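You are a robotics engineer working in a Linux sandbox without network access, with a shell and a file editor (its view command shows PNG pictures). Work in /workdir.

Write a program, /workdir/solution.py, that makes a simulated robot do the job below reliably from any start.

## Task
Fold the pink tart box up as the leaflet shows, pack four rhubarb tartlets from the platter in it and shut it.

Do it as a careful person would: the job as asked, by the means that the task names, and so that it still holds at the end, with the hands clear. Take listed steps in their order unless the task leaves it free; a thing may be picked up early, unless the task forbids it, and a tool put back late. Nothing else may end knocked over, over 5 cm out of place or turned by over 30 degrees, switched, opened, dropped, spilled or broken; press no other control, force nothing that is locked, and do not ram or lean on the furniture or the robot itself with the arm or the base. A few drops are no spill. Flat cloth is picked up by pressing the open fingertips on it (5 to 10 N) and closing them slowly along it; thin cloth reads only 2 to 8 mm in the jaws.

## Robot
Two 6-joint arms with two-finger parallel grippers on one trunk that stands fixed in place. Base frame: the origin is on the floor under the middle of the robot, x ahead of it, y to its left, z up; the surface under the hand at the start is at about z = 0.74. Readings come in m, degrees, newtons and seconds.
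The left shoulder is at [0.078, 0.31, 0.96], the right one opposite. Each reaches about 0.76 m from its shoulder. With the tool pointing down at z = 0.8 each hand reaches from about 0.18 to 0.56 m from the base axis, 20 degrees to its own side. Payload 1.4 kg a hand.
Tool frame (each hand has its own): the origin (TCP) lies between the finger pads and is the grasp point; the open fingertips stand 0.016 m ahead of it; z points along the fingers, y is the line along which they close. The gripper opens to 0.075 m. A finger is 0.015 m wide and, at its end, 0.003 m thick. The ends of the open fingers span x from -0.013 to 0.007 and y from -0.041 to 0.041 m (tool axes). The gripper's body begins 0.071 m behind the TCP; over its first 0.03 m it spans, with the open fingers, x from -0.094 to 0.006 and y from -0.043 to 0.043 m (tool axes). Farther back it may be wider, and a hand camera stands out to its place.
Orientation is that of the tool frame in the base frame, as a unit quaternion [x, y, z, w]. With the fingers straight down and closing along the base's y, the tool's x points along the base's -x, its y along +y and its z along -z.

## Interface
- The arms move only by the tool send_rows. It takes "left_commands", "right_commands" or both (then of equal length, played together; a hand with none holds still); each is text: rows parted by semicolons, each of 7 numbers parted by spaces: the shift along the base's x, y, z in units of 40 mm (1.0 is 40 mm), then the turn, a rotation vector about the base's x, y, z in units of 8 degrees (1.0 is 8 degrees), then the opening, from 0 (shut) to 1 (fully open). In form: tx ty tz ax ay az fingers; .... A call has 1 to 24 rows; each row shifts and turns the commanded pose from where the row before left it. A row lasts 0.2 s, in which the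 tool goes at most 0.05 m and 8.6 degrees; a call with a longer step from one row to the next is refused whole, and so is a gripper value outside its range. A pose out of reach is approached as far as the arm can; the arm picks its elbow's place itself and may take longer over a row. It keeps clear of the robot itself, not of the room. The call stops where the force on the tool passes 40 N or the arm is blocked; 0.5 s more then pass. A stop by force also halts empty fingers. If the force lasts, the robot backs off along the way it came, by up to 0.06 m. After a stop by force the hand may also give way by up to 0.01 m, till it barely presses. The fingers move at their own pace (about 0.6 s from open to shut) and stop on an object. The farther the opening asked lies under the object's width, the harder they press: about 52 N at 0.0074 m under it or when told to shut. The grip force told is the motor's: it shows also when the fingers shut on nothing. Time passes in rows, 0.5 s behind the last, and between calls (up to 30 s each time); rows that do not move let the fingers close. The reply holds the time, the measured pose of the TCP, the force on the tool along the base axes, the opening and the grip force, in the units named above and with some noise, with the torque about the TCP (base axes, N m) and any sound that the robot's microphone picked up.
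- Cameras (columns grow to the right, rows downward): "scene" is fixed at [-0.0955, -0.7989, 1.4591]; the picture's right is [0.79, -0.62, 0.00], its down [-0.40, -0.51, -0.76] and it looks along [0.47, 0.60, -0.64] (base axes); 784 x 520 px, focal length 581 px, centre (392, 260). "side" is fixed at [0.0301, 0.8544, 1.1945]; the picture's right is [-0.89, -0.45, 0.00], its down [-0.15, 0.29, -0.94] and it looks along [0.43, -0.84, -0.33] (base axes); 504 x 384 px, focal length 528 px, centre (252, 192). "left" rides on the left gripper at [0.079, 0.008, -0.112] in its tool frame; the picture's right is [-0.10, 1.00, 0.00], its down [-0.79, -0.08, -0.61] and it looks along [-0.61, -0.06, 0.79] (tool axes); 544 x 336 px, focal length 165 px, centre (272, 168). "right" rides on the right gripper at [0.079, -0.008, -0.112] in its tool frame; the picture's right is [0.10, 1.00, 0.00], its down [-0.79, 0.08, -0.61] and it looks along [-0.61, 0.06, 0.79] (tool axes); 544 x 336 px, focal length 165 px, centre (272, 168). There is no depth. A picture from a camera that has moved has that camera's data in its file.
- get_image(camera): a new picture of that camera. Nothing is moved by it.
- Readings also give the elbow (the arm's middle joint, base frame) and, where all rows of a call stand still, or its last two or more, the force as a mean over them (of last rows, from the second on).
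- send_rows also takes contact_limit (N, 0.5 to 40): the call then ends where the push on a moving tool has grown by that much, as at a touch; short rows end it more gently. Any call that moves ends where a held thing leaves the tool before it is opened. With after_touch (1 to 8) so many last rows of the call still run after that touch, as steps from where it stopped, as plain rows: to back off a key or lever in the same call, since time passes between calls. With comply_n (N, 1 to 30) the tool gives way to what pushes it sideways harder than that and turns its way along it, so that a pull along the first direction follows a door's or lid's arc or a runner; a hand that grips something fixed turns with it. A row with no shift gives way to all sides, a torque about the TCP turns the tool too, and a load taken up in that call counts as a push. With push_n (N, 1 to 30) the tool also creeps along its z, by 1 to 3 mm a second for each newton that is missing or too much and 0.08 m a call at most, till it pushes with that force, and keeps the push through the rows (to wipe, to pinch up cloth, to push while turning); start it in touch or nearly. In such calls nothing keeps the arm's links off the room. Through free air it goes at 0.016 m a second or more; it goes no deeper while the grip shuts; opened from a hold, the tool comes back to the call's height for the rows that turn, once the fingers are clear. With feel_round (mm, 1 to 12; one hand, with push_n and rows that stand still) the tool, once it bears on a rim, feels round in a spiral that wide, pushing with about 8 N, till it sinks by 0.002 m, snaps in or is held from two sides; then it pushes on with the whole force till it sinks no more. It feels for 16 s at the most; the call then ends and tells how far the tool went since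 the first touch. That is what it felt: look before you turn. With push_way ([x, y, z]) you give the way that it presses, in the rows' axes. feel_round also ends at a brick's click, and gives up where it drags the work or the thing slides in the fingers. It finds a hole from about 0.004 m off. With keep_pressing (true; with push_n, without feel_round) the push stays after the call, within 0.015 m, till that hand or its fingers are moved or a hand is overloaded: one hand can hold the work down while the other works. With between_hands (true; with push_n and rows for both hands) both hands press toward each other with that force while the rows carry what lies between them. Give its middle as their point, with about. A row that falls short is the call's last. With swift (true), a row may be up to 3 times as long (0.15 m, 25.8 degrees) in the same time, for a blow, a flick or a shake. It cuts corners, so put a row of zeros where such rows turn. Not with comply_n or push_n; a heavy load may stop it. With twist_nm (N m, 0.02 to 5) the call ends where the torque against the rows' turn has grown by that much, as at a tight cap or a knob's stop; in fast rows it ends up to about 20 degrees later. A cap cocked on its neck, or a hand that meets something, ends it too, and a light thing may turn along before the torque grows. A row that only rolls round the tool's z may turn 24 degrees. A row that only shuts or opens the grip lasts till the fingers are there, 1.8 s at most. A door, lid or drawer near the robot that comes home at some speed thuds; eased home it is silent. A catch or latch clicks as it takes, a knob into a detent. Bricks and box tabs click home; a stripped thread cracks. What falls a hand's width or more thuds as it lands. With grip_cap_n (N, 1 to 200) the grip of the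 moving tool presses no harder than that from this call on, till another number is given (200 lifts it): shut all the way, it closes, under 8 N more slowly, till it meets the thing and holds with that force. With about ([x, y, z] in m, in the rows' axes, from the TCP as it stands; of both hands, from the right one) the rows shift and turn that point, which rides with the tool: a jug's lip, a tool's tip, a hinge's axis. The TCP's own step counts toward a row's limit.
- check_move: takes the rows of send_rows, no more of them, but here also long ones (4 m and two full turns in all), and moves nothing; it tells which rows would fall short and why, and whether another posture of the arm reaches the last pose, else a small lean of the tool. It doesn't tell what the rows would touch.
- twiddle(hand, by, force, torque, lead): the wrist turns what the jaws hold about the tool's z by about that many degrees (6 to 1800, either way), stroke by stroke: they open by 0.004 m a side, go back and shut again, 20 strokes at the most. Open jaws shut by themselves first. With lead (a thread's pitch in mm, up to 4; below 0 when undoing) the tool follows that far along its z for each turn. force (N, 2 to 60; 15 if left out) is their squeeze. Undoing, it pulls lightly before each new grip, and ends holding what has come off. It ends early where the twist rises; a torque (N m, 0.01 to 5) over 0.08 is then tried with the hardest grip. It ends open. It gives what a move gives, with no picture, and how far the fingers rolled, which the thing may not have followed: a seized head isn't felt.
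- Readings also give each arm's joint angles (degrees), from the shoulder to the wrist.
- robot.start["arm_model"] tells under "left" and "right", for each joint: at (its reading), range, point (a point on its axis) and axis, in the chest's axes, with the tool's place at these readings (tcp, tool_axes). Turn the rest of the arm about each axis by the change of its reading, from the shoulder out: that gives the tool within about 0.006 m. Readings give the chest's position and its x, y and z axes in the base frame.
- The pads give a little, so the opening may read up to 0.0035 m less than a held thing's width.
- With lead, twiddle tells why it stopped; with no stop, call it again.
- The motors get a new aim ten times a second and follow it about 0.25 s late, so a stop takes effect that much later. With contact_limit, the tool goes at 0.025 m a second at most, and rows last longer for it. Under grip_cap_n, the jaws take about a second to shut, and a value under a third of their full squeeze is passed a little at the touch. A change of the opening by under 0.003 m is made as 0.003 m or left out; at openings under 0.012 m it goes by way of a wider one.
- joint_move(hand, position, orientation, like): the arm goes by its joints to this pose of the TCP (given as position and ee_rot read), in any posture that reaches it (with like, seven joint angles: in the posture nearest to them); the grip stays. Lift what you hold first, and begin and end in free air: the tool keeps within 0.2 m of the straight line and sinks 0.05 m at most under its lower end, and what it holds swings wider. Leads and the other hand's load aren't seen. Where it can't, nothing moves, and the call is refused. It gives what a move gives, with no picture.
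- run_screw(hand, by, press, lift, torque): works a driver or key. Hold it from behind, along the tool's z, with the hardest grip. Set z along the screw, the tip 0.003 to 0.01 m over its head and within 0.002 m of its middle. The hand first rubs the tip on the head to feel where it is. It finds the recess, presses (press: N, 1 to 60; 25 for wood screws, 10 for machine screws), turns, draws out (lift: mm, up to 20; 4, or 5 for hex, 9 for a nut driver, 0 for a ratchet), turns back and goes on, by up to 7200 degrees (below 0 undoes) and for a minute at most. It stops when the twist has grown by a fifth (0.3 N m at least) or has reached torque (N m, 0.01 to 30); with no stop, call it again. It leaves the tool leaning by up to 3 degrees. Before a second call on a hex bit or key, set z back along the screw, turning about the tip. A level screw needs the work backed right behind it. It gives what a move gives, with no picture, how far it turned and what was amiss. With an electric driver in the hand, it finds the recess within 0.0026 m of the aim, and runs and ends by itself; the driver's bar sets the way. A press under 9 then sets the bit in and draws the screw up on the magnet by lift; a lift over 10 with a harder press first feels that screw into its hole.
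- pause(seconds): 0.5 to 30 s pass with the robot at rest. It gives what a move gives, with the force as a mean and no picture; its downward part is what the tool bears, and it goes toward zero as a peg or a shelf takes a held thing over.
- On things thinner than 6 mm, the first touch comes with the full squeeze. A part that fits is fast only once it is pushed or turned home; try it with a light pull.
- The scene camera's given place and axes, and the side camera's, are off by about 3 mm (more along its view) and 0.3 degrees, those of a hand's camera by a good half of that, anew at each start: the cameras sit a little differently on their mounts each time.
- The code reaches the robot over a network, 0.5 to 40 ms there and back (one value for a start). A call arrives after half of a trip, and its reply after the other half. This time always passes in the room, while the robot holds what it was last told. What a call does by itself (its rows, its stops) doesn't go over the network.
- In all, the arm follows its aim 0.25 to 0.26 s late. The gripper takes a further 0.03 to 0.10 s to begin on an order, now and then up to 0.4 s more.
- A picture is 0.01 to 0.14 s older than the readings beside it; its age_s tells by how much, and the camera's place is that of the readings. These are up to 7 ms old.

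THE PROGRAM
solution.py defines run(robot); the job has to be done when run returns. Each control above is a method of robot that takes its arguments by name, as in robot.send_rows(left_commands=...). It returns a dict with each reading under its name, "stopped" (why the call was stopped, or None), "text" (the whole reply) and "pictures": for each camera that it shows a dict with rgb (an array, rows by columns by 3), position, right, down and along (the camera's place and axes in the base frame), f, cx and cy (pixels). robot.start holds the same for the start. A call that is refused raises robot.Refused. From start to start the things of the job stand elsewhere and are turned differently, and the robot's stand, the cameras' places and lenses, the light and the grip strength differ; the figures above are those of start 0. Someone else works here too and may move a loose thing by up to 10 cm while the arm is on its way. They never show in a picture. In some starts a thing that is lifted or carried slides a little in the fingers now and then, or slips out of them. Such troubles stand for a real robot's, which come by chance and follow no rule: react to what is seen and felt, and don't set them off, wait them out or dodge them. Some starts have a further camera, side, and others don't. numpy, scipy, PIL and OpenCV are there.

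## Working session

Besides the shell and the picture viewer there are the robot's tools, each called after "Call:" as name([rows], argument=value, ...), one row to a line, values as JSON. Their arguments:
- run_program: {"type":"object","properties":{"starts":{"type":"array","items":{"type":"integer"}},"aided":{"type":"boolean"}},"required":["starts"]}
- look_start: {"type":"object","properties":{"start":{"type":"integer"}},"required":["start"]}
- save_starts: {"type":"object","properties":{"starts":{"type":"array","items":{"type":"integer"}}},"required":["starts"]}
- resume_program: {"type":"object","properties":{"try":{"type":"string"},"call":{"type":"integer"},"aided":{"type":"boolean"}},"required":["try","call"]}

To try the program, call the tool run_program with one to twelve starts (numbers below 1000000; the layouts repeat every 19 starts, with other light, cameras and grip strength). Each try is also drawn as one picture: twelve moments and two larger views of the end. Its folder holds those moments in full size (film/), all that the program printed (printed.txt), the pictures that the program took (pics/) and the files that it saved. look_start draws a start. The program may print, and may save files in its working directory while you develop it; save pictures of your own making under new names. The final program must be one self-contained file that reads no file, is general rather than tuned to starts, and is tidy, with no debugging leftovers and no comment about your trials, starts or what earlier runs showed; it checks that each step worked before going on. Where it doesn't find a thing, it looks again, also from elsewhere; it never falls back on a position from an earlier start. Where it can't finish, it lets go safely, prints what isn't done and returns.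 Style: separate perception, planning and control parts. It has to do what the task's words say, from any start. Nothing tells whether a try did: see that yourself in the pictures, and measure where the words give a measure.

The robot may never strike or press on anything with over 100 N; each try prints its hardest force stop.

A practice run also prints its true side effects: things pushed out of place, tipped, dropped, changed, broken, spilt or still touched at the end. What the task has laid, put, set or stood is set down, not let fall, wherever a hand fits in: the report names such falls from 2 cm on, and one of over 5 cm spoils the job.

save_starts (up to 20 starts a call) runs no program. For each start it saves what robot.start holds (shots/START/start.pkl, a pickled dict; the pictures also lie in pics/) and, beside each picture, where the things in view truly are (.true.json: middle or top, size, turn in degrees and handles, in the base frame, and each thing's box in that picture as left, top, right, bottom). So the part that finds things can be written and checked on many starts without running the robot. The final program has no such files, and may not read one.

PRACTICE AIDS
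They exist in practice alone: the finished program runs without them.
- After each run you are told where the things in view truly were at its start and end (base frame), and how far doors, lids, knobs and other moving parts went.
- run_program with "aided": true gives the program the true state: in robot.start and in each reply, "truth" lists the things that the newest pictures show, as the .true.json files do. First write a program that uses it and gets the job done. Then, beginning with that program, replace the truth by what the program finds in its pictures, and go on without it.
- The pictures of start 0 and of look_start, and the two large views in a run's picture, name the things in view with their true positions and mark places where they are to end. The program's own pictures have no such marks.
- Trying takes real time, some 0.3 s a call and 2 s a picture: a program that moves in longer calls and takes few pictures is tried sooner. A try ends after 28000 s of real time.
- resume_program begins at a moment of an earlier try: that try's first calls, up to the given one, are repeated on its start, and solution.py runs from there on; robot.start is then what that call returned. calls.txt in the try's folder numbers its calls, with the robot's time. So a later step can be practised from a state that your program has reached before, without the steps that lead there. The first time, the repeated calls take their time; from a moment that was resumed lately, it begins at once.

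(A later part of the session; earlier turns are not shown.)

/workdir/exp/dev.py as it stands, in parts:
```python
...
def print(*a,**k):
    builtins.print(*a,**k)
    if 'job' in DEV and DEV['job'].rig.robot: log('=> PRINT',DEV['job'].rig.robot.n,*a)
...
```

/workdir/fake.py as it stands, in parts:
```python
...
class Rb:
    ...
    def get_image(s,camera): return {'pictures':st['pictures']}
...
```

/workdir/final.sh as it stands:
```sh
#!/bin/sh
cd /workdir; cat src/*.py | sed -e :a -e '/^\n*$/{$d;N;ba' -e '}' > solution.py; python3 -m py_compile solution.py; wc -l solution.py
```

```bash
cd /workdir && cat src/e_plan2.py
```

```text
BITE, GAPE = 0.024, 0.032  # how deep the jaws take a panel, and how far they open for it
RAISED = 15  # degrees from which a finger gets under a panel
HALF_UP = 36  # degrees from which a fingertip can push the front wall upright
PINCH_PUSH, PIN_PUSH, FLATTEN_PUSH, TRAY_PUSH = 26, 24, 20, 16


def has_handle(angles):
    """Whether a side wall stands by which the box can be slid."""
    return max(angles["near"], angles["far"]) >= RAISED


def hinge_grips(name, leans=(12, 24), places=(0, 0.025, -0.025)):
    """Tool rotations and hinge points from which a panel with a level hinge is worked."""
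    panel = ROLL if name == "inner" else PANELS[name]
    return [Stroke(side, 0.3 * (lean / leans[-1]) ** 2 + 2 * abs(along),
                   [n for n in NAMES if name in lineage(n)] + lineage(name), name=name, panel=panel,
                   rotation=turn_deg(panel.outward, lean) @ upright_tool(flip * panel.outward),
                   hinge=panel.pivot + along * np.abs(panel.axis))
            for side, flip, lean, along in itertools.product(
                SIDES, (1, -1), [0, *leans, *np.negative(leans)], places)]


def pinch_pose(stroke, tilt, width, inset):
    """The inner fingertip stands on the card, `inset` inside a panel's hinge."""
    panel = stroke.panel
    return tool_at(turn_deg(panel.axis, tilt) @ stroke.rotation,
                   stroke.hinge - inset * panel.outward + CARD / 2 * Z,
                   fingertip(stroke.rotation, width, -panel.outward))


def outer_pose(stroke, tilt, width, out, up=-CARD / 2):
    """The outer fingertip is `out` beyond a panel's hinge and `up` above it."""
    panel = stroke.panel
    return tool_at(turn_deg(panel.axis, tilt) @ stroke.rotation,
                   stroke.hinge + out * panel.outward + up * Z,
                   fingertip(stroke.rotation, width, panel.outward))


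def span_poses(stroke, tips):
    """Tool poses and openings for pairs of inner and outer fingertip places (out, up)."""
    inner, outer = np.swapaxes(tips, 0, 1)
    out, up = (outer - inner).T
    widths, tilts = np.hypot(out, up), np.degrees(np.arctan2(up, out))
    return np.array([outer_pose(stroke, *row) for row in np.c_[tilts, widths, outer]]), widths


def on_face(degrees, radius):
    """A point (out from the hinge, up) on the outer face of a panel."""
    return (radius * heading(degrees) + CARD / 2 * heading(degrees - 90))[:2]


def clasp_pose(stroke, degrees, bite=BITE, tilt=0.0):
    """Tool pose and opening with a raised panel's rim `bite` up the outer finger and the
    inner fingertip on its face."""
    panel, slant = stroke.panel, np.radians(degrees - tilt)
    rim = apply(about(stroke.hinge, panel.axis, degrees),
                stroke.hinge + panel.depth * panel.outward - CARD / 2 * Z)
    width = (bite * np.cos(slant) + CARD) / np.sin(slant)
    on_tool = fingertip(stroke.rotation, width, panel.outward) - bite * Z
    return tool_at(turn_deg(panel.axis, tilt) @ stroke.rotation, rim, on_tool), width


def face_pose(stroke, degrees):
    """The jaws hold a panel flat between them."""
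    return clasp_pose(stroke, degrees, BITE, degrees - 90)[0]


def pinch_step(angles, name):
    """Pinch a flat panel up and clasp it. Less tilt has to do while no wall stands to slide the box by."""
    strokes = []
    for less in (0,) if has_handle(angles) else (0, 7, 13):
        for stroke in hinge_grips(name):
            stroke.tilt, stroke.cost = (48 if name == "inner" else 36) - less, stroke.cost + less / 10
            down = outer_pose(stroke, -4, FULL_OPEN, stroke.panel.depth + 0.009)
            strokes.append(stroke.through(
                [shifted(down, 0.07 * Z), down, outer_pose(stroke, 0, 0.04, stroke.panel.depth),
                 pinch_pose(stroke, stroke.tilt, 0.05, 0), face_pose(stroke, 90)],
                [FULL_OPEN, FULL_OPEN, 0.04, 0.06, 0.03], [0, PINCH_PUSH, PINCH_PUSH, PINCH_PUSH, 0]))
    return Step(angles, strokes)


def crease_step(angles, name, degrees):
    """Clasp a raised panel and bend it past upright."""
    strokes = hinge_grips(name)
    for stroke in strokes:
        stroke.degrees, stroke.back = degrees, max(82, rest_angle(degrees) + 4)
        down, back = clasp_pose(stroke, 35)[0], face_pose(stroke, stroke.back)
        stroke.through([shifted(down, 0.07 * Z), down, face_pose(stroke, degrees), back, backed(back, 0.06)],
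                       [FULL_OPEN, FULL_OPEN, 0, 0.03, 0.03])
    return Step(angles, strokes)


def flatten_step(angles, name, degrees):
    """One fingertip holds the card down while the other lays a standing panel over on it."""
    strokes = hinge_grips(name)
    depth = PANELS[name].depth
    inner = np.array([-depth - 0.004, CARD / 2])
    outers = [inner + FULL_OPEN * heading(tilt)[:2] for tilt in (4, 12)]
    outers += [on_face(*point) for point in np.linspace((90, 0.55 * depth), (degrees, 0.7 * depth), 8)]
    for stroke in strokes:
        stroke.degrees = degrees
        stroke.way, stroke.widths = span_poses(stroke, [(inner, outer) for outer in outers])
        stroke.through([shifted(stroke.way[0], 0.07 * Z), *stroke.way[[0, 5, -1]]],
                       stroke.widths[[0, 0, 5, -1]], [0] + [FLATTEN_PUSH] * 3)
    return Step(angles, strokes)


def hold_strokes(name, degrees, places=(0, 0.05, -0.05)):
    """Take a standing panel by its faces."""
    strokes = hinge_grips(name, (16, 31), places)
    for stroke in strokes:
        grip, stroke.degrees = face_pose(stroke, degrees), degrees
        stroke.through([backed(grip, 0.06), grip], [GAPE, 0.01])
    return strokes


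def pin_strokes(spots, push, yaws, leans):
    """The shut fingertips hold card down on the table."""
    strokes = []
    for side, spot, yaw, lean in itertools.product(SIDES, spots, yaws, leans):
        rotation = leaning(yaw, lean)
        down = tool_at(rotation, (*spot, CARD / 2), fingertip(rotation))
        strokes.append(Stroke(side, 0.004 * lean, kind="pin").through([shifted(down, 0.075 * Z), down], 0, [0, push]))
    return strokes


def ear_seat(wall, degrees, angles):
    """The spot on a back ear's upper edge on which a fingertip holds its side wall."""
    ear = f"{wall} back ear"
    return apply(panel_frames({wall: degrees, ear: angles[ear]})[ear], 0.13 * PANELS[wall].outward - 0.135 * Y)


def straddle_strokes(angles):
    """The open fingertips stand on both back ears, which keeps both side walls upright."""
    near, far = (ear_seat(wall, 92, angles) for wall in ("near", "far"))
    strokes = []
    for side, flip, lean in itertools.product(SIDES, (1, -1), (8, 16, 24)):
        rotation = turn_deg(X, lean) @ upright_tool(flip * unit((far - near) * (1, 1, 0)))
        down = tool_at(rotation, (near + far) / 2)
        strokes.append(Stroke(side, lean / 60, ["near back ear", "far back ear"], kind="straddle").through(
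            [shifted(down, 0.06 * Z), down], FULL_OPEN, [0, 21]))
    return strokes


def ear_pose(stroke, degrees):
    """The jaws hold an ear that is bent by some degrees."""
    wall = np.interp(degrees, (18, 60), (stroke.start, stroke.upright))
    return panel_frames({stroke.wall: wall, stroke.name: degrees})[stroke.name] @ stroke.grip


def ear_step(angles, name, start=None):
    """Take an ear from above by its faces and twist it in. If its wall leans out at the
    `start` (degrees), the ear's tip rises over a ridge in the card."""
    ear, strokes = PANELS[name], []
    wall = PANELS[ear.parent]
    spot = wall.pivot + 0.03 * wall.outward + (EAR_Y + 0.04) * ear.outward
    locked = angles["front"] > 80
    for side, flip, upright, lean, degrees in itertools.product(
            SIDES, (1, -1), (89,) if locked else (86, 80), (0, 12, -12), (159,) if locked else (159, 146, 130)):
        rotation = np.array([np.cross(flip * Z, -wall.outward), flip * Z, -wall.outward]).T
        stroke = Stroke(side, abs(lean) / 60 + (159 - degrees) / 40, lineage(name), name=name,
                        wall=ear.parent, start=start or upright, upright=upright, degrees=degrees,
                        grip=tool_at(turn_deg(Z, lean) @ rotation, spot, (-0.008, 0, TIP)))
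        tools = [ear_pose(stroke, a) for a in np.linspace(max(angles[name], -12), degrees, 5)]
        strokes.append(stroke.through([backed(tools[0], 0.05), *tools, backed(tools[2], 0.06)], 0.03))
    other = "far" if ear.parent == "near" else "near"
    places = [0.055] + [0.12] * bool(angles[f"{other} front ear"] < 8)
    return Step(angles, strokes, tray_holds(angles) if locked else hold_strokes(other, angles[other] + 3, places)
                + hold_strokes("inner", slope_of("inner", angles) + 3, (0, 0.06, -0.06)))


# Angles of the front wall and of the roll on it while the hand that holds the roll lifts both.
FRONT_LIFT = [(0, 68), (14, 70), (28, 64), (40, 54), (20, 60)]
# Ways of the outer fingertip (tilt, distance out from the hinge, height): from under the
# front wall till that stands, and from behind the half-raised wall till that stands.
FRONT_SHOVE = [(-45, 0.085, 0.08), (-45, 0.07, 0.007), (-45, 0.039, 0.008), (-45, 0.034, 0.02),
               (-45, 0.0, 0.04), (-45, 0.04, 0.04), (-45, 0.085, 0.08)]
FRONT_PUSH = [(-52, 0.09, 0.07), (-52, 0.038, 0.02), (-52, 0.002, 0.036)]
# The inner fingertip strokes the inner wall in and down, which draws the top strip over:
# its distance out from the hinge, its height, and the height of the outer fingertip.
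FRONT_ROLL = [(-0.023, 0.072, 0.037), (-0.025, 0.06, 0.036), (-0.027, 0.049, 0.034),
              (-0.029, 0.033, 0.027), (-0.022, 0.015, 0.015), (-0.011, 0.009, 0.009)]


def lift_step(angles):
    """Lift the front wall by the inner wall and push it upright from below."""
    strokes, front = hinge_grips("inner", (15, 30), (0,)), PANELS["front"]
    for stroke in strokes:
        lift = [about(front.pivot, front.axis, wall) @ face_pose(stroke, roll) for wall, roll in FRONT_LIFT]
        stroke.lift = np.array([backed(lift[0], 0.05), *lift, backed(lift[-1], 0.05)])
        stroke.panel, stroke.hinge = front, front.pivot
        stroke.shove = np.array([outer_pose(stroke, tilt, FULL_OPEN, *at) for tilt, *at in FRONT_SHOVE])
        stroke.through([*stroke.lift, *stroke.shove], 0.05)
    return Step(angles, strokes, pin_strokes([(0, -0.03)], PIN_PUSH, range(-90, 91, 30), (0, 25, 50)))


def roll_step(angles):
    """Push the front wall upright, roll the inner wall in and press it home with the palm."""
    strokes = []
    for stroke in hinge_grips("front", (12, 20), (0.045, -0.045)):
        if stroke.rotation[0, 0] * stroke.hinge[0] < 0:  # the palm would come down beyond the roll's end
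            continue
        stroke.shove = np.array([outer_pose(stroke, tilt, FULL_OPEN, *at) for tilt, *at in FRONT_PUSH])
        tips = [((out, up), on_face(90, height)) for out, up, height in FRONT_ROLL]
        stroke.roll, stroke.widths = span_poses(stroke, tips)
        upright = upright_tool(stroke.rotation[:, 1])
        stroke.seat = np.array([
            tool_at(upright @ turn_deg(Y, lean), stroke.hinge - 0.0035 * Y + height * Z, (-0.011, 0, TIP))
            for lean, height in ((10, 0.012), (18, 0.012), (25, 0.012))])
        stroke.away = np.array([stroke.seat[1], backed(stroke.seat[0], 0.06)])
        stroke.touches += ["near front ear", "far front ear", "near", "far"]
        strokes.append(stroke.through([*stroke.shove, *stroke.roll, *stroke.seat, *stroke.away], 0.05))
    return Step(angles, strokes, straddle_strokes(angles))


# Degrees of the lid's way: at the first the back wall stands, at the second the hands change over.
LID_UP, LID_HANDED = 104, 150


def lid_angles(degrees):
    """The back wall rises first, then the lid goes over; 180 degrees is shut."""
    back = np.interp(degrees, (0, 25, LID_UP), (0, 25, 90))
    return {"back": back, "lid": degrees - back}


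def lid_frame(degrees):
    return panel_frames(lid_angles(degrees))["lid"]


def tray_holds(angles):
    """Holds that leave the lid room to go past upright: a side wall, or the floor with the wrist over the front."""
    sides = [stroke for wall in ("near", "far") for stroke in hold_strokes(wall, 88, (0.05, 0.072))]
    pins = pin_strokes([(0.03, 0.024), (-0.03, 0.024)], TRAY_PUSH, range(-135, -44, 15), (36, 40))
    for stroke in pins:
        stroke.cost += 0.5
    return clear_of_card(sides + pins, {**angles, **lid_angles(LID_UP + 10)}, 0.008, first=-1)


# Angles of the back wall and the lid while the hand on the flap lifts both.
BACK_LIFT = [(0, 0), (8, 8), (20, 12), (36, 12), (52, 12), (66, 12), (46, 6), (26, 0)]


def back_step(angles):
    """Lift the lid by its flap, which bends the back wall up."""
    strokes = hinge_grips("flap", (15, 30, 45), (0, -0.04))
    for stroke in strokes:
        grip = face_pose(stroke, angles["flap"] + 5)
        tools = [panel_frames({"back": back, "lid": lid})["lid"] @ grip for back, lid in BACK_LIFT]
        stroke.through([backed(tools[0], 0.06), *tools, backed(tools[-1], 0.06)], 0.04)
    return Step(angles, strokes, tray_holds(angles))


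def lid_pose(stroke, degrees):
    """The shut fingers touch the outside of the lid, and slide toward its hinge as it goes down."""
    lid, over = lid_frame(degrees), np.interp(degrees, (LID_UP, LID_HANDED), (0, 1))
    lean = np.interp(degrees, (70, LID_HANDED), (stroke.lean, 35))
    rotation = leaning(stroke.yaw + 35 * over, lean) @ turn_deg(Z, stroke.roll)
    tool = tool_at(rotation, apply(lid, (0.03 * over - 0.056, 0.07 * over + 0.03 - FLAP_Y, -CARD / 2)))
    centres, radii = gripper_centres(inverse(lid) @ tool, 0.0), GRIPPER[:, 3]
    beside = np.maximum(PANELS["lid"].outside_by(centres), 0)
    above = beside < radii
    depth = (centres[above, 2] + np.sqrt(radii[above] ** 2 - beside[above] ** 2)).max() + CARD / 2
    return shifted(tool, -depth * lid[:3, 2])


def lid_step(angles, degrees=LID_HANDED):
    """Push the back wall upright and the lid on over the box."""
    strokes, start = [], slope_of("lid", angles) - 3
    for yaw, lean, roll in itertools.product((-20, 0, 20, 40), (50, 60, 70), (70, 90)):
        stroke = Stroke("right", abs(yaw - 10) / 100 + abs(lean - 60) / 100, NAMES, yaw=yaw, lean=lean, roll=roll)
        tools = [lid_pose(stroke, a) for a in np.linspace(start, degrees, 8)]
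        strokes.append(stroke.through([backed(tools[0], 0.06), *tools], 0.0))
    if degrees <= LID_UP:
        return Step(angles, strokes, tray_holds(angles))
    return Step(angles, strokes, clear_of_card(stop_strokes("left", -0.045, 1), {**angles, **lid_angles(degrees + 5)}))


def stop_strokes(side, x, end):
    """The shut fingertips stand against the front wall (end 1) or the back wall (end -1)."""
    strokes = []
    for yaw, lean, roll in itertools.product((45, 65, 90), (25, 40, 55), (0, 30, 60, 90)):
        tool = tool_at(leaning(-end * yaw, lean) @ turn_deg(Z, -end * roll), (x, end * END_Y, 0.033))
        centres = gripper_centres(tool, 0.0)
        beyond = END_Y + CARD / 2 - (end * centres[:, 1] - GRIPPER[:, 3])[centres[:, 2] < WALL].min()
        tool = shifted(tool, end * beyond * Y)
        strokes.append(Stroke(side, abs(lean - 45) / 100, ["front", "back"], kind="stop").through(
            [shifted(tool, (0, end * 0.065, 0.04)), shifted(tool, end * 0.012 * Y), tool], 0.0))
    return strokes


# One fingertip keeps the lid down while the other folds the flap in behind the front wall:
# degrees of the lid's way and of the flap, and how far from its hinge the flap is touched.
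TUCK = [(160, 52, 0.033), (160, 72, 0.032), (160, 90, 0.031), (161, 107, 0.03),
        (166, 107, 0.028), (171, 105, 0.023)]


def tuck_step(angles):
    """Tuck the flap in and press the lid shut."""
    def point(degrees, flap=0, beyond=-0.028):
        frame = panel_frames({**lid_angles(degrees), "flap": flap})["flap"]
        return apply(frame, (0, -FLAP_Y - beyond, -CARD / 2))[1:] - (END_Y, 0)

    def spanning(degrees, tilt, width):
        return point(degrees), point(degrees) + width * heading(tilt)[:2]

    tips = [spanning(LID_HANDED, -20, FULL_OPEN), spanning(160, -20, FULL_OPEN), spanning(160, -6, FULL_OPEN),
            *[(point(at[0]), point(*at)) for at in TUCK],
            spanning(173, -20, 0.04), spanning(175, -11, 0.055), spanning(179, -11, 0.06),
            spanning(180, -15, 0.001)]
    strokes = [stroke for stroke in hinge_grips("front", (15, 30), (0, -0.025)) if stroke.side == "left"]
    for stroke in strokes:
        stroke.way, stroke.widths = span_poses(stroke, tips)
        stroke.touches = NAMES
        stroke.through([backed(stroke.way[0], 0.04), *stroke.way], [FULL_OPEN, *stroke.widths])
    return Step({**angles, **lid_angles(160)}, strokes, stop_strokes("right", 0, -1))


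# Places of the tartlets on the floor of the box, the back row first.
SPOTS = np.array([(x, y - 0.002, CARD / 2) for y in (-0.035, 0.035) for x in (0.035, -0.035)])
ON_SPOT = 0.015
LEANS = (0, 12, 24, 34, 44)
TART_GRIP, TART_OPENING, CARRY_HEIGHT = 0.050, 0.065, 0.068


def tart_step(angles, spot, others, opening, grasps):
    """Bring the pads to the rim of a tartlet on a spot (box frame), with some hands and leans."""
    strokes, frames = [], panel_frames(angles)
    for (side, lean), yaw in itertools.product(grasps, range(-180, 180, 15)):
        down = tool_at(leaning(yaw, lean), spot + 0.021 * Z, (-0.003, 0, 0.005))
        centres = gripper_centres(down, opening)
        room = np.minimum(box_distance(centres, frames, NAMES[1:]), tart_distance(centres, others))
        room = (room - GRIPPER[:, 3]).min()
        if room > 0.002:
            stroke = Stroke(side, lean / 100 - 60 * min(room, 0.008), kind="pick", yaw=yaw, lean=lean,
                            grasp=(side, max(lean, 0)))
            strokes.append(stroke.through([shifted(down, (CARRY_HEIGHT - spot[2]) * Z), down], opening))
    return Step(angles, strokes)


def lookout_step(angles, spot, sides=SIDES):
    """Hold a hand's camera so that it sees a spot (box frame) past the fingers."""
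    strokes = []
    for side, yaw, lean, distance in itertools.product(sides, range(-180, 180, 20), (0, 20, 40), (0.3, 0.4)):
        rotation = leaning(yaw, lean)
        tool = tool_at(rotation, spot - distance * leaning(yaw, lean + 15)[:, 2], camera_mount(side)[:3, 3])
        room = (box_distance(gripper_centres(tool, FULL_OPEN), panel_frames(angles)) - GRIPPER[:, 3]).min()
        if room > 0.05:
            strokes.append(Stroke(side, lean / 100 + 3 * distance).through([tool]))
    return Step(angles, strokes)
```

```bash
cd /workdir && python3 - <<'EOF'
import glob,json
from PIL import Image
fs=[]
for f in sorted(glob.glob('runs/116_start250/pics/*.json')):
    d=json.load(open(f)); t=d.get('time_s',d.get('time'))
    if t and 1088<t<1163: print(f.split('/')[-1],t,end='; '); fs.append(f)
print(d.keys())
EOF
ls runs/116_start250; cat src/g_moves.py
```

```text
dict_keys(['position', 'right', 'down', 'along', 'f', 'cx', 'cy', 'age_s'])
calls.txt
film
film.png
pics
printed.txt
solution.py
SET_TIME = 3.5  # seconds that a crease takes to set


class Moves:
    """Free travel, and the small motions that the steps are made of."""

    def __init__(self, rig, eyes, planner):
        self.rig, self.eyes, self.planner, self.tracker = rig, eyes, planner, rig.tracker
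        self.stroke = None

    def travel(self, hand, tool, opening=None):
        """Go to a pose on a way that keeps clear of everything."""
        other = self.rig.other(hand)
        if hand.adrift:
            self.rig.anchor(hand)
        end, margin = hand.arm.solve(tool)
        if margin < -2:
            raise Stuck(f"the {hand.side} hand does not reach")
        width = max(hand.width, opening or 0)
        stops = self.planner.route(hand.side, hand.goal, end, width, self.planner.standing(other))
        path = [q for a, b in zip([hand.goal, *stops], stops) for q in joint_path(hand.arm, a, b)]
        if not self.rig.follow(hand, path, opening):
            raise Stuck(f"the {hand.side} arm was stopped")
        if hand.lag(tool) > 0.016:
            self.rig.anchor(hand)
            self.rig.glide(hand, tool)

    def park(self, hand):
        outward = np.sign(hand.model.points[0, 1]) * 25
        spot = hand.model.points[0] + 0.24 * heading(outward) + 0.06 * Z
        if length(hand.pose[:3, 3] - spot) > 0.03:
            self.travel(hand, pose(turn_deg(Z, outward) @ DOWN, spot))

    def reach(self, stroke, opening=FULL_OPEN):
        """Bring a hand to the first pose of its stroke, with the other arm out of the way."""
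        hand = self.rig.hands[stroke.side]
        other = self.rig.other(hand)
        balls = other.arm.balls(other.q, other.width)
        if not other.holding and gap(balls, self.planner.sweep(stroke, self.tracker.box)[0]) < 0.08:
            self.park(other)
        self.travel(hand, self.tracker.box @ stroke.tools[0], opening)
        return hand

    def begin(self, stroke, opening=FULL_OPEN):
        """Reach for a stroke, and see from there that the box is still where it was."""
        self.stroke = stroke
        hand, before = self.reach(stroke, opening), self.tracker["place"]
        self.eyes.look(hand.side)
        if length((self.tracker["place"] - before) * (1, 1, 0.15)) > 0.02:
            raise Stuck("the box has been moved")
        return hand

    def see(self, hand, expected):
        """See whether the creases that a hand has worked on have come to rest as expected."""
        self.tracker.expect_creases(expected, 6)
        self.eyes.look(hand.side, *self.eyes.fixed)

    def lookouts(self, spot, sides=SIDES):
        """The strokes from which a hand can look at a spot on the table, best first."""
        box = self.tracker.box
        step = lookout_step(self.tracker.angles, apply(inverse(box), (*spot[:2], TABLE)), sides)
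        return self.planner.ranked(step.strokes, box, spare=0.5)

    def overlook(self, spot, choice=0):
        """Bring a hand to one of the places from which it sees a spot. Returns its camera's name."""
        strokes = self.lookouts(spot)
        if not strokes:
            raise Stuck("no hand gets a view")
        stroke = strokes[7 * choice % len(strokes)]
        self.park(self.rig.other(self.rig.hands[stroke.side]))
        return self.reach(stroke).side

    def press(self, hand, tool, force, sideways=0, tolerance=0.0025):
        """Set the fingertips down at a pose and lean on them."""
        rig = self.rig
        rig.glide(hand, shifted(tool, 0.008 * Z), step=0.015)
        rig.settle(hand, shifted(tool, 0.007 * Z), tolerance)
        rig.glide(hand, shifted(tool, -0.003 * Z), step=0.006)
        if not rig.glide(hand, [hand.pose] * 3, push=[-0.45 * force * Z, -0.8 * force * Z, sideways - force * Z]):
            raise Stuck("the push was stopped")

    def let_off(self, hand):
        """Ease a push before lifting, so that the hand does not spring."""
        here, hand.holding = hand.pose, None
        self.rig.glide(hand, here, push=-3 * Z, rest=1)
        self.rig.glide(hand, [shifted(here, 0.006 * Z), shifted(here, 0.075 * Z)], step=0.02)

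    def let_go(self, hand, opening=GAPE):
        """Open the jaws and draw the fingers back, toward the shoulder where the reach ends."""
        hand.holding, here = None, hand.target
        inward = unit((hand.model.points[0] - here[:3, 3]) * (1, 1, 0))
        ends = np.array([shifted(backed(here, 0.07), shift * inward) for shift in np.arange(0, 0.05, 0.005)])
        self.rig.glide(hand, [here, here, ends[np.minimum(hand.arm.solve(ends)[1], 0).argmax()]], opening, step=0.02)

    def seize(self, hand, *tools):
        """Take a panel by its faces."""
        self.rig.glide(hand, tools, step=0.015)
        if apply(inverse(tools[-1]) @ hand.pose, TIPS)[2] < TIP - 0.009:
            raise Stuck("a finger has landed on the card")
        self.rig.grip(hand, 0.0)
        self.check_grip(hand)

    def check_grip(self, hand):
        """Jaws that have crept shut hold weakly; they grip in full when shut from a little open."""
        if hand.squeeze < 20:
            self.rig.send(hand, [hand.aim] * 4, [0.01, 0.01, 0, 0])
        if hand.width < 0.0008:
            raise Stuck("the jaws are empty")

    def carried(self, hand, grip):
        """The box has gone along with a hand that had the pose `grip` in the box frame."""
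        rotation = hand.pose[:3, :3] @ grip[:3, :3].T
        rotation = turn(Z * np.arctan2(rotation[1, 0] - rotation[0, 1], rotation[0, 0] + rotation[1, 1]))
        self.box_at(pose(rotation, apply(hand.pose, TIPS) - rotation @ apply(grip, TIPS)))

    def box_at(self, box):
        self.tracker.expect_box([*box[:2, 3], np.arctan2(box[1, 0], box[0, 0])], 0.005)

    def clasp(self, hand, stroke, rest, degrees, force):
        """Shut the jaws on a slanting panel, which stands it up. Returns their way."""
        rig, panel, box = self.rig, stroke.panel, self.tracker.box
        bite = min(BITE, panel.depth * np.sin(np.radians(rest)) - CARD)
        first = box @ clasp_pose(stroke, rest, bite)[0]
        rig.glide(hand, [shifted(hand.target, 0.008 * Z), shifted(first, 0.008 * Z), first], FULL_OPEN,
                  np.outer([0, 0, bite < BITE], -3 * Z), degrees=8)
        slants = np.linspace(1 / np.tan(np.radians(rest)), 1 / np.tan(np.radians(degrees)), 7)
        way = [clasp_pose(stroke, np.degrees(np.arctan2(1, slant)), bite) for slant in slants]
        tools, widths = map(np.array, zip(*way))
        rig.glide(hand, box @ tools, np.where(widths > 0.011, widths - 0.004, 0), -force * Z,
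                  step=0.02, rest=1)
        self.check_grip(hand)
        self.carried(hand, tools[-1])
        return tools, widths

    def move_box(self, goal):
        """Slide the box toward a pose by one of its side walls."""
        planner, box, angles = self.planner, self.tracker.box, self.tracker.angles
        way = np.array(line(box, goal, 0.02, 6))
        strokes = [s for name in ("near", "far") if angles[name] >= RAISED for s in hold_strokes(name, 86)]
        strokes = planner.ranked(clear_of_card(strokes, angles), box)
        reaches = [(np.minimum.accumulate(planner.rate(s, way)) > 0).sum() for s in strokes]
        if not any(reaches):
            raise Stuck("no hand can slide the box")
        stroke, goal = strokes[np.argmax(reaches)], way[max(reaches) - 1]
        self.park(self.rig.other(self.rig.hands[stroke.side]))
        if angles[stroke.name] < 70:
            hand = self.begin(stroke)
            self.clasp(hand, stroke, angles[stroke.name], 90, 2)
        else:
            hand = self.begin(stroke, GAPE)
            self.seize(hand, self.tracker.box @ face_pose(stroke, (angles[stroke.name] + 88) / 2))
        grip = inverse(self.tracker.box) @ hand.pose
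        self.rig.glide(hand, [box @ grip for box in line(self.tracker.box, goal, 0.015, 4)], push=-2 * Z, step=0.04)
        self.carried(hand, grip)
        self.let_go(hand)
        self.see(hand, {stroke.name: max(angles[stroke.name], rest_angle(84))})

    def hold(self, stroke):
        """Steady the box by one of its panels, or by standing on it."""
        if stroke.kind == "straddle":
            return self.square_up(stroke)
        hand = self.begin(stroke, stroke.width[0])
        tool = self.tracker.box @ stroke.tools[1]
        if stroke.kind == "pin":
            self.press(hand, tool, stroke.push[1], tolerance=0.005)
        elif stroke.kind == "stop":
            self.rig.glide(hand, self.tracker.box @ stroke.tools[1:], rest=1)
        else:
            now, due = (on_face(a, 0.8 * stroke.panel.depth)[0] for a in (
                slope_of(stroke.name, self.tracker.angles), stroke.degrees))
            above, down = (self.tracker.box @ shifted(t, (now - due) * stroke.panel.outward) for t in stroke.tools)
            self.seize(hand, above, down)
            self.rig.glide(hand, tool, push=-2.5 * Z)
        hand.holding = stroke
        return hand

    def square_up(self, stroke):
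        """One hand holds a side wall upright till the other stands on both back ears."""
        rig, planner, tracker = self.rig, self.planner, self.tracker
        grips = [s for wall in ("near", "far") for s in hold_strokes(wall, 91, (0.065, 0.04)) if s.side != stroke.side]
        grips = planner.ranked(clear_of_card(grips, tracker.angles), tracker.box, planner.sweep(stroke, tracker.box))
        if not grips:
            raise Stuck("no hand reaches a side wall")
        helper = self.hold(grips[0])
        tracker.expect_crease(grips[0].name, 90, 2)
        hand = self.begin(stroke)
        box, angles, loose = tracker.box, tracker.angles, "near" if grips[0].name == "far" else "far"
        tools = [box @ shifted(stroke.tools[1], ear_seat(loose, a, angles) - ear_seat(loose, 92, angles))
                 for a in np.linspace(angles[loose], 92, 4)]
        rig.glide(hand, shifted(tools[0], 0.008 * Z), step=0.015)
        rig.settle(hand, shifted(tools[0], 0.007 * Z), 0.0025)
        rig.glide(hand, tools, push=-2 * Z, step=0.005, rest=1)
        rig.glide(hand, [hand.pose] * 2, push=np.outer((0.5, 1), -stroke.push[1] * Z))
        if hand.pose[2, 3] < tools[-1][2, 3] - 0.012:
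            raise Stuck("the fingertips have missed the back ears")
        hand.holding = stroke
        tracker.expect_creases({"near": 91, "far": 91}, 2)
        self.let_go(helper)
        return hand

    def release(self):
        """The hands that steady the box let go of it."""
        for hand in self.rig.hands.values():
            if hand.holding and hand.holding.push.any():
                self.let_off(hand)
            elif hand.holding:
                stroke, hand.holding = hand.holding, None
                away = hand.target @ inverse(stroke.tools[-1]) @ stroke.tools[0]
                self.rig.glide(hand, [hand.target] * 2 + [away], stroke.width[0], step=0.02)

    def withdraw(self):
        """Stop pushing, let go and back both hands out of the box, the working hand first."""
        rig, to_box, frames = self.rig, inverse(self.tracker.box), panel_frames(self.tracker.angles)
        for hand in sorted(rig.hands.values(), key=lambda hand: bool(hand.holding)):
            tips = apply(to_box @ hand.pose, TIPS)
            if hand.holding or min(tips[2] - WALL, box_distance(tips, frames)) < 0.02:
                rig.relax(hand)
                self.let_go(hand, max(hand.width + 0.016, GAPE))
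                if hand.squeeze > 4:
                    rig.grip(hand, FULL_OPEN)
        for hand in rig.hands.values():
            if hand.adrift:
                rig.anchor(hand)

    def prepare(self, step, later=()):
        """Get the box to where a step can be done and have it steadied. Returns the stroke."""
        planner, tracker = self.planner, self.tracker
        for hand in self.rig.hands.values():
            if hand.holding and any(map(hand.holding.is_like, step.holders or [])):
                strokes = [s for s in step.strokes if s.side != hand.side]
                for stroke in planner.ranked(strokes, tracker.box, planner.standing(hand)):
                    return stroke
        self.release()
        for moves in range(4):
            choice = planner.choose(step, tracker.box, 0.1)
            if choice and (moves or not planner.teeters()):
                if choice[1]:
                    self.hold(choice[1])
                return choice[0]
            later = list(later)
            self.move_box(planner.best_place([step, *later]))
        raise Stuck("the hands do not reach")
```

```bash
cd /workdir && cat src/c_box.py; cat > solution.py <<'EOF'
def run(robot):
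    s=robot.start
    print({k:s[k] for k in s if k.endswith(('position','ft_force'))})
    seen={}
    for c in ('scene','side','left','right'):
        for t in robot.get_image(camera=c).get('truth') or []:
            if 'box' in t['name']: seen[t['name']]=t
    for n,t in seen.items(): print(n[14:],{k:v for k,v in t.items() if k not in('name','box','size','foot_top_z','centre','tilt')},end='; ')
EOF
```

```text
# The die-cut of the box. Box frame: origin in the middle of the floor panel, y toward the
# rolled front wall, z up. The "near" side is at -x, the "far" side at +x.
CARD = 0.003
WALL = 0.0505
SIDE_X, EAR_Y, END_Y = 0.0865, 0.0882, 0.0916
TOP_Y, INNER_Y, TAB_Y = 0.1418, 0.1487, 0.1965
WING_X, WING_EDGE, FLAP_Y, FLAP_EDGE = 0.0825, 0.1228, 0.3145, 0.3555


class Panel:
    """A stiff convex piece of the blank; a positive angle folds it up and inward."""

    def __init__(self, parent, pivot, outward, outline):
        self.parent = parent
        self.pivot = np.array([*pivot, 0.0])
        self.outward = np.array([*outward, 0.0])
        self.axis = np.cross(self.outward, Z)
        outline = np.array(outline, float)
        if cv2.contourArea(outline.astype(np.float32), oriented=True) < 0:
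            outline = outline[::-1]
        self.outline = np.c_[outline, np.zeros(len(outline))]
        self.edges = np.roll(self.outline, -1, 0) - self.outline
        self.normals = np.cross(unit(self.edges), Z)
        self.offsets = (self.normals * self.outline).sum(1)
        self.depth = ((self.outline - self.pivot) @ self.outward).max()

    def outside_by(self, points):
        return (points @ self.normals.T - self.offsets).max(-1)


def die_cut():
    def both(half):
        return half + [(-x, y) for x, y in reversed(half)]

    rim = SIDE_X + WALL
    panels = {
        "floor": Panel(None, (0, 0), (1, 0), both([(SIDE_X, -END_Y), (SIDE_X, END_Y)])),
        "front": Panel("floor", (0, END_Y), (0, 1), both([(SIDE_X, END_Y), (SIDE_X, TOP_Y)])),
        "top": Panel("front", (0, TOP_Y), (0, 1), both([(0.0833, TOP_Y), (0.0833, INNER_Y)])),
        "inner": Panel("top", (0, INNER_Y), (0, 1), both([(0.0833, INNER_Y), (0.0818, TAB_Y)])),
        "back": Panel("floor", (0, -END_Y), (0, -1), both([(SIDE_X, -END_Y), (SIDE_X, -TOP_Y)])),
        "lid": Panel("back", (0, -TOP_Y), (0, -1), both([(WING_X, -TOP_Y), (WING_X, -FLAP_Y)])),
        "flap": Panel("lid", (0, -FLAP_Y), (0, -1), both([(0.0765, -FLAP_Y), (0.066, -FLAP_EDGE)])),
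    }
    for name, s in (("near", -1), ("far", 1)):
        def mirrored(points):
            return [(s * x, y) for x, y in points]

        panels[name] = Panel("floor", (s * SIDE_X, 0), (s, 0), mirrored(
            [(SIDE_X, -EAR_Y), (rim, -EAR_Y), (rim, EAR_Y), (SIDE_X, EAR_Y)]))
        for end, e, tip in (("front", 1, 0.1472), ("back", -1, 0.1447)):
            panels[f"{name} {end} ear"] = Panel(name, (s * 0.112, e * EAR_Y), (0, e), mirrored(
                [(0.0888, e * EAR_Y), (0.135, e * EAR_Y), (0.135, e * (tip - 0.02)),
                 (0.1255, e * tip), (0.0888, e * tip)]))
        panels[f"{name} wing"] = Panel("lid", (s * WING_X, -0.228), (s, 0), mirrored(
            [(WING_X, -0.1465), (0.0963, -0.1548), (0.1089, -0.1687), (WING_EDGE, -0.194),
             (WING_EDGE, -0.291), (WING_X, -0.307)]))
    return panels


PANELS = die_cut()
NAMES = list(PANELS)
# The inner wall with the narrow top strip, whose two creases bend like one.
ROLL = Panel("front", (0, TOP_Y + 0.002), (0, 1), PANELS["inner"].outline[:, :2])
LOCKED = {"near": 89, "far": 89, "front": 90, "top": 86, "inner": 93, "near front ear": 90, "far front ear": 90}


def rest_angle(degrees):
    """Where a crease comes to rest after it has been held at an angle."""
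    return 0.645 * (degrees - 12)


def lineage(name):
    """The creases between a panel and the floor."""
    return [] if name == "floor" else [name] + lineage(PANELS[name].parent)


def slope_of(name, angles):
    """How far a panel with a level hinge is turned up from the table."""
    return sum(angles[n] for n in lineage(name) if PANELS[n].axis @ PANELS[name].axis > 0.5)


def panel_frames(angles):
    """For each panel, the map from the flat blank to the box frame."""
    frames = {"floor": np.eye(4)}
    for name in NAMES[1:]:
        panel = PANELS[name]
        frames[name] = frames[panel.parent] @ about(panel.pivot, panel.axis, angles.get(name, 0))
    return frames


def box_distance(points, frames, names=NAMES):
    """Distance of points (box frame) from the card."""
    result = np.inf
    for name in names:
        local = apply(inverse(frames[name]), points)
        beside = np.maximum(PANELS[name].outside_by(local), 0)
        result = np.minimum(result, np.hypot(beside, local[..., 2]))
    return result - CARD / 2
```

Call:
resume_program(try="116_start250", call=623, aided=true)

```text
start 250: the program ran to its end; ended at 1116 s after 4 calls; force stops 0; side effects: pie box front is still touched; picture: runs/117_start250/film.png
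truly, at the start (base frame, m): pink tart box middle [0.439, -0.09, 0.741], turned 162.0 degrees; rhubarb tartlet middle [0.54, 0.211, 0.76], turned 65.0 degrees; pink tart box inside top [0.438, -0.092, 0.743], turned 162.0 degrees; rhubarb tartlet middle [0.668, 0.212, 0.76], turned -46.0 degrees; rhubarb tartlet middle [0.6, 0.147, 0.76], turned 28.0 degrees; rhubarb tartlet middle [0.608, 0.276, 0.76], turned -9.0 degrees; pink tart box right side middle [0.332, -0.056, 0.741], turned to -0.0 degrees (shut 90.0, open 0.0); pink tart box right back ear middle [0.297, -0.167, 0.741], turned to 0.0 degrees (shut 90.0, open 0.0); pink tart box back wall middle [0.403, -0.201, 0.741], turned to -0.0 degrees (shut 90.0, open 0.0); pink tart box right front ear middle [0.368, 0.056, 0.741], turned to -0.0 degrees (shut 90.0, open 0.0); pink tart box front wall middle [0.474, 0.021, 0.741], turned to -0.0 degrees (shut 90.0, open 0.0); pink tart box right lid wing middle [0.271, -0.28, 0.741], turned to 0.0 degrees (shut 90.0, open 0.0); pink tart box inner wall middle [0.491, 0.075, 0.741], turned to -0.0 degrees (shut 90.0, open 0.0); pink tart box wall top middle [0.483, 0.048, 0.741], turned to -0.0 degrees (shut 90.0, open 0.0); pink tart box left side middle [0.545, -0.124, 0.741], turned to -0.0 degrees (shut 90.0, open 0.0); pink tart box lid middle [0.369, -0.307, 0.741], turned to -0.0 degrees (shut 90.0, open 0.0)
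truly, at the end (base frame, m): pink tart box middle [0.395, -0.163, 0.741], turned -167.0 degrees; rhubarb tartlet middle [0.444, -0.196, 0.755], turned -45.0 degrees; pink tart box inside top [0.395, -0.164, 0.743], turned -167.0 degrees; rhubarb tartlet middle [0.368, -0.208, 0.755], turned -22.0 degrees; rhubarb tartlet middle [0.426, -0.127, 0.755], turned 28.0 degrees; rhubarb tartlet middle [0.358, -0.14, 0.755], turned 81.0 degrees; pink tart box front wall middle [0.375, -0.073, 0.767], turned to 89.4 degrees (shut 90.0, open 0.0); pink tart box wall top middle [0.375, -0.076, 0.792], turned to 87.6 degrees (shut 90.0, open 0.0); pink tart box inner wall middle [0.376, -0.08, 0.767], turned to 91.5 degrees (shut 90.0, open 0.0); pink tart box right lid wing middle [0.349, -0.332, 0.864], turned to 88.2 degrees (shut 90.0, open 0.0); pink tart box right side middle [0.311, -0.182, 0.767], turned to 91.5 degrees (shut 90.0, open 0.0); pink tart box lid middle [0.433, -0.328, 0.852], turned to 17.7 degrees (shut 90.0, open 0.0); pink tart box lid flap middle [0.44, -0.359, 0.945], turned to 60.7 degrees (shut 90.0, open 0.0); pink tart box left side middle [0.48, -0.143, 0.767], turned to 89.0 degrees (shut 90.0, open 0.0); pink tart box back wall middle [0.419, -0.27, 0.759], turned to 43.3 degrees (shut 90.0, open 0.0); pink tart box right back ear middle [0.358, -0.261, 0.766], turned to 90.8 degrees (shut 90.0, open 0.0)
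truly, parts that move: pink tart box right side turns from 90 (shut) to 0 (open) degrees: -0 at the start, -0 to 134.2 on the way, 91.5 at the end; pink tart box right back ear turns from 90 (shut) to 0 (open) degrees: 0 at the start, -0.1 to 157.5 on the way, 90.8 at the end; pink tart box back wall turns from 90 (shut) to 0 (open) degrees: -0 at the start, -2.2 to 90.6 on the way, 43.3 at the end; pink tart box right front ear turns from 90 (shut) to 0 (open) degrees: -0 at the start, -0.8 to 154.5 on the way, 89.6 at the end; pink tart box front wall turns from 90 (shut) to 0 (open) degrees: -0 at the start, -3.6 to 90.6 on the way, 89.4 at the end; pink tart box right lid wing turns from 90 (shut) to 0 (open) degrees: 0 at the start, 0 to 153.4 on the way, 88.2 at the end; pink tart box inner wall turns from 90 (shut) to 0 (open) degrees: -0 at the start, -0.2 to 137.7 on the way, 91.5 at the end; pink tart box wall top turns from 90 (shut) to 0 (open) degrees: -0 at the start, -0 to 88.1 on the way, 87.6 at the end
{'left_position': [0.3166, -0.0767, 0.7893], 'left_ft_force': [-0.8, 2.0, 2.3], 'right_position': [0.3786, -0.4381, 0.8321], 'right_ft_force': [-1.5, 1.0, 1.5], 'chest position': [0.0, 0.0, 0.9599]}
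 {'yaw': -167.0}; inside {'top': [0.395, -0.164, 0.743], 'yaw': -167.0}; right front ear {'handles': [[0.342, -0.084, 0.761]], 'moves': 'turns', 'axis': [-0.03, -0.01, -1.0], 'pivot': [0.292, -0.096, 0.767], 'now': 89.6, 'shut_open': [90.0, 0.0]}; front wall {'moves': 'turns', 'axis': [0.98, 0.22, 0.0], 'pivot': [0.375, -0.073, 0.741], 'now': 89.4, 'shut_open': [90.0, 0.0]}; wall top {'moves': 'turns', 'axis': [0.98, 0.22, 0.0], 'pivot': [0.375, -0.073, 0.791], 'now': 87.6, 'shut_open': [90.0, 0.0]}; inner wall {'handles': [[0.376, -0.08, 0.751]], 'moves': 'turns', 'axis': [0.98, 0.22, 0.0], 'pivot': [0.376, -0.079, 0.792], 'now': 91.5, 'shut_open': [90.0, 0.0]}; left front ear {'handles': [[0.409, -0.069, 0.757]], 'moves': 'turns', 'axis': [0.02, 0.0, 1.0], 'pivot': [0.46, -0.057, 0.767], 'now': 89.6, 'shut_open': [90.0, 0.0]}; right lid wing {'handles': [[0.347, -0.325, 0.881]], 'moves': 'turns', 'axis': [-0.11, 0.47, -0.87], 'pivot': [0.353, -0.347, 0.852], 'now': 88.2, 'shut_open': [90.0, 0.0]}; right side {'moves': 'turns', 'axis': [-0.22, 0.98, 0.0], 'pivot': [0.311, -0.182, 0.741], 'now': 91.5, 'shut_open': [90.0, 0.0]}; lid {'moves': 'turns', 'axis': [-0.98, -0.22, 0.0], 'pivot': [0.423, -0.287, 0.776], 'now': 17.7, 'shut_open': [90.0, 0.0]}; lid flap {'handles': [[0.438, -0.352, 0.956]], 'moves': 'turns', 'axis': [-0.98, -0.22, 0.0], 'pivot': [0.442, -0.369, 0.927], 'now': 60.7, 'shut_open': [90.0, 0.0]}; left side {'moves': 'turns', 'axis': [0.22, -0.98, 0.0], 'pivot': [0.479, -0.143, 0.741], 'now': 89.0, 'shut_open': [90.0, 0.0]}; back wall {'moves': 'turns', 'axis': [-0.98, -0.22, 0.0], 'pivot': [0.415, -0.252, 0.741], 'now': 43.3, 'shut_open': [90.0, 0.0]}; right back ear {'handles': [[0.379, -0.256, 0.761]], 'moves': 'turns', 'axis': [0.03, 0.01, 1.0], 'pivot':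 [0.331, -0.268, 0.767], 'now': 90.8, 'shut_open': [90.0, 0.0]};
```

```bash
cd /workdir; sed -n 60,140p exp/dev.py; cat exp/e40.py; f=runs/107_start222/trace.txt; wc $f; grep -n -i "shut\|flatten" $f | head
```

```text
def _fit2(eyes,ps):
    q=_fit(eyes,ps); DEV['fits'].append(q); return q
Eyes.fit=_fit2
def errors(tr,ps):
    b=None; a={}
    for p in ps: b=p.truth[0] or b; a.update(p.truth[1])
    e=np.zeros(3) if not b else np.r_[(np.array(b[:2])-tr['place'][:2])*1e3,b[3]-np.degrees(tr['place'][2])]
    return b,a,e,{k:tr.angles[k]-v for k,v in a.items()}
def _look2(eyes,*names):
    rig=eyes.rig; tr=rig.tracker; DEV['pics']=[]; DEV['fits']=[]
    try: _look(eyes,*names)
    finally:
        b,a,e,d=errors(tr,DEV['pics'])
        log(rig.robot.n,'LOOK',''.join(n[:2] for n in names),I(np.array(DEV['fits'])*100),'e'+I(e),' '.join(f'{SH[k]}{a[k]:.0f}{v:+.0f}' for k,v in d.items() if abs(v)>3.5), '' if b else short(tr.angles))
        if DEV.get('fix'):
            for k,v in d.items():
                if abs(v)>DEV['fix']: tr.expect_crease(k,a[k],1); log('   FIXED',k)
Eyes.look=_look2
def begin_job(robot):
    DEV['job']=Job(Spy(robot)); return DEV['job']
DEV={'seen':{},'shown':{},'pics':[],'fits':[]}
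def log(*a):
    with open('trace.txt','a') as f: builtins.print(*a,file=f)
I=lambda v:','.join(str(round(x)) for x in v)
def changes(rig,key,tol=1.5):
    b,a=truth_of(rig.robot.last); old=DEV[key]; ch={k:v for k,v in a.items() if abs(v-old.get(k,0))>tol}; old.update(ch)
    db='' if not b else I(np.r_[apply(inverse(rig.tracker.box),np.array(b[:3]))[:2]*1e3,b[3]-np.degrees(rig.tracker['place'][2])])+(f' tilt{b[4]}' if b[4]>1 else '')
    return ' '.join([f'b{db}']+[f'{SH[k]}={v:.0f}' for k,v in ch.items()])
import sys
def _traced(name):
    f=getattr(Rig,name)
    def g(rig,h,*a,**k):
        r=f(rig,h,*a,**k); fr=sys._getframe(1)
        if not isinstance(fr.f_locals.get('self'),Rig):
            B=inverse(rig.tracker.box); T=B@h.pose
            log(rig.robot.n,fr.f_code.co_name[:9],h.side[0],I(apply(T,(-.0035,0,TIP))*1e3),'d'+I((apply(T,TIPS)-apply(B@h.target,TIPS))*1e3),f"w{h.width*1e3:.1f} F{I(rig.reply[h.side+'_ft_force'])} g{rig.reply[h.side+'_grasp_force']:.0f}",changes(rig,'seen'),'FAIL' if r is False and name!='insist' else '')
            if fr.f_code.co_name in DEV.get('film',()): snap(rig,DEV.get('cam') or h.side)
        return r
    setattr(Rig,name,g)
for _n in ('glide','follow','grip','send','settle','insist','anchor'): _traced(_n)
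def _told(cls,name):
    f=getattr(cls,name)
    def g(m,*a,**k):
        s=next((x for x in a if isinstance(x,Stroke)),None)
        tag=name+(f" {getattr(s,'name',s.kind)} {s.side[0]}{s.cost:.1f}" if s else '')
        if name in DEV.get('ck',()): DEV['job'].args=a; ck(DEV['job'],name+str(m.rig.robot.n))
        log('==',m.rig.robot.n,tag,I(m.tracker['place']*(1e3,1e3,57.3)))
        try: return f(m,*a,**k)
        finally:
            if name!='hold': log('=>',m.rig.robot.n,tag,changes(m.rig,'shown',2.5))
    setattr(cls,name,g)
for _n in ('move_box','hold'): _told(Moves,_n)
for _n in ('raise_panel','crease','flatten','fold_ear','lift_front','roll_in','lift_back','raise_back','shut_lid','tuck'): _told(Folds,_n)
_told(Packing,'pack')
def _staged(name):
    f=getattr(Job,name)
    def g(job,*a):
        f(job,*a)
        if not a: ck(job,name)
    setattr(Job,name,g)
STAGES=['survey','fold_sides','fold_ears','fold_front','fold_lid','fold_back','pack','shut']
for _n in STAGES: _staged(_n)
import builtins
def print(*a,**k):
    builtins.print(*a,**k)
    if 'job' in DEV and DEV['job'].rig.robot: log('=> PRINT',DEV['job'].rig.robot.n,*a)
def finish(job,first='survey',last='shut'):
    try:
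        for n in STAGES[STAGES.index(first):STAGES.index(last)+1]: getattr(job,n)()
        print('DONE',last)
    except Unfinished as e: print('UNFINISHED',e)
    if last=='shut': job.leave()
def ck(job,name):
    job.planner.random=None; checkpoint(job.rig,name,job); job.planner.random=np.random.default_rng(0)
def back(robot,path):
    rig,job=restore(robot,'/workdir/runs/'+path+'.ck'); job.planner.random=np.random.default_rng(0); DEV['job']=job; return job
def run(robot):
    finish(begin_job(robot))
  569  4871 30419 runs/107_start222/trace.txt
398:== 429 flatten near wing r0.0 357,-180,7
405:436 flatten r -50,-232,1 d-4,-2,0 w18.9 F2,-1,21 g0 b0,-5,0 NW=160 
406:438 flatten r -78,-230,6 d-5,0,0 w74.3 F-1,-1,21 g0 b0,-5,0 NW=92 
410:=> 443 flatten near wing r0.0 b0,-5,1 NW=92
411:== 443 flatten far wing r0.0 357,-180,6
418:450 flatten r 43,-225,-2 d1,3,-2 w18.2 F0,0,17 g0 b0,-5,1 FW=164 
419:452 flatten r 71,-227,5 d1,0,0 w74.0 F1,0,18 g0 b0,-5,1 FW=95 
423:=> 457 flatten far wing r0.0 b0,-3,1 FW=95
532:== 566 shut_lid grip r0.1 418,-118,14
565:=> 599 shut_lid grip r0.1 b0,-2,0
```

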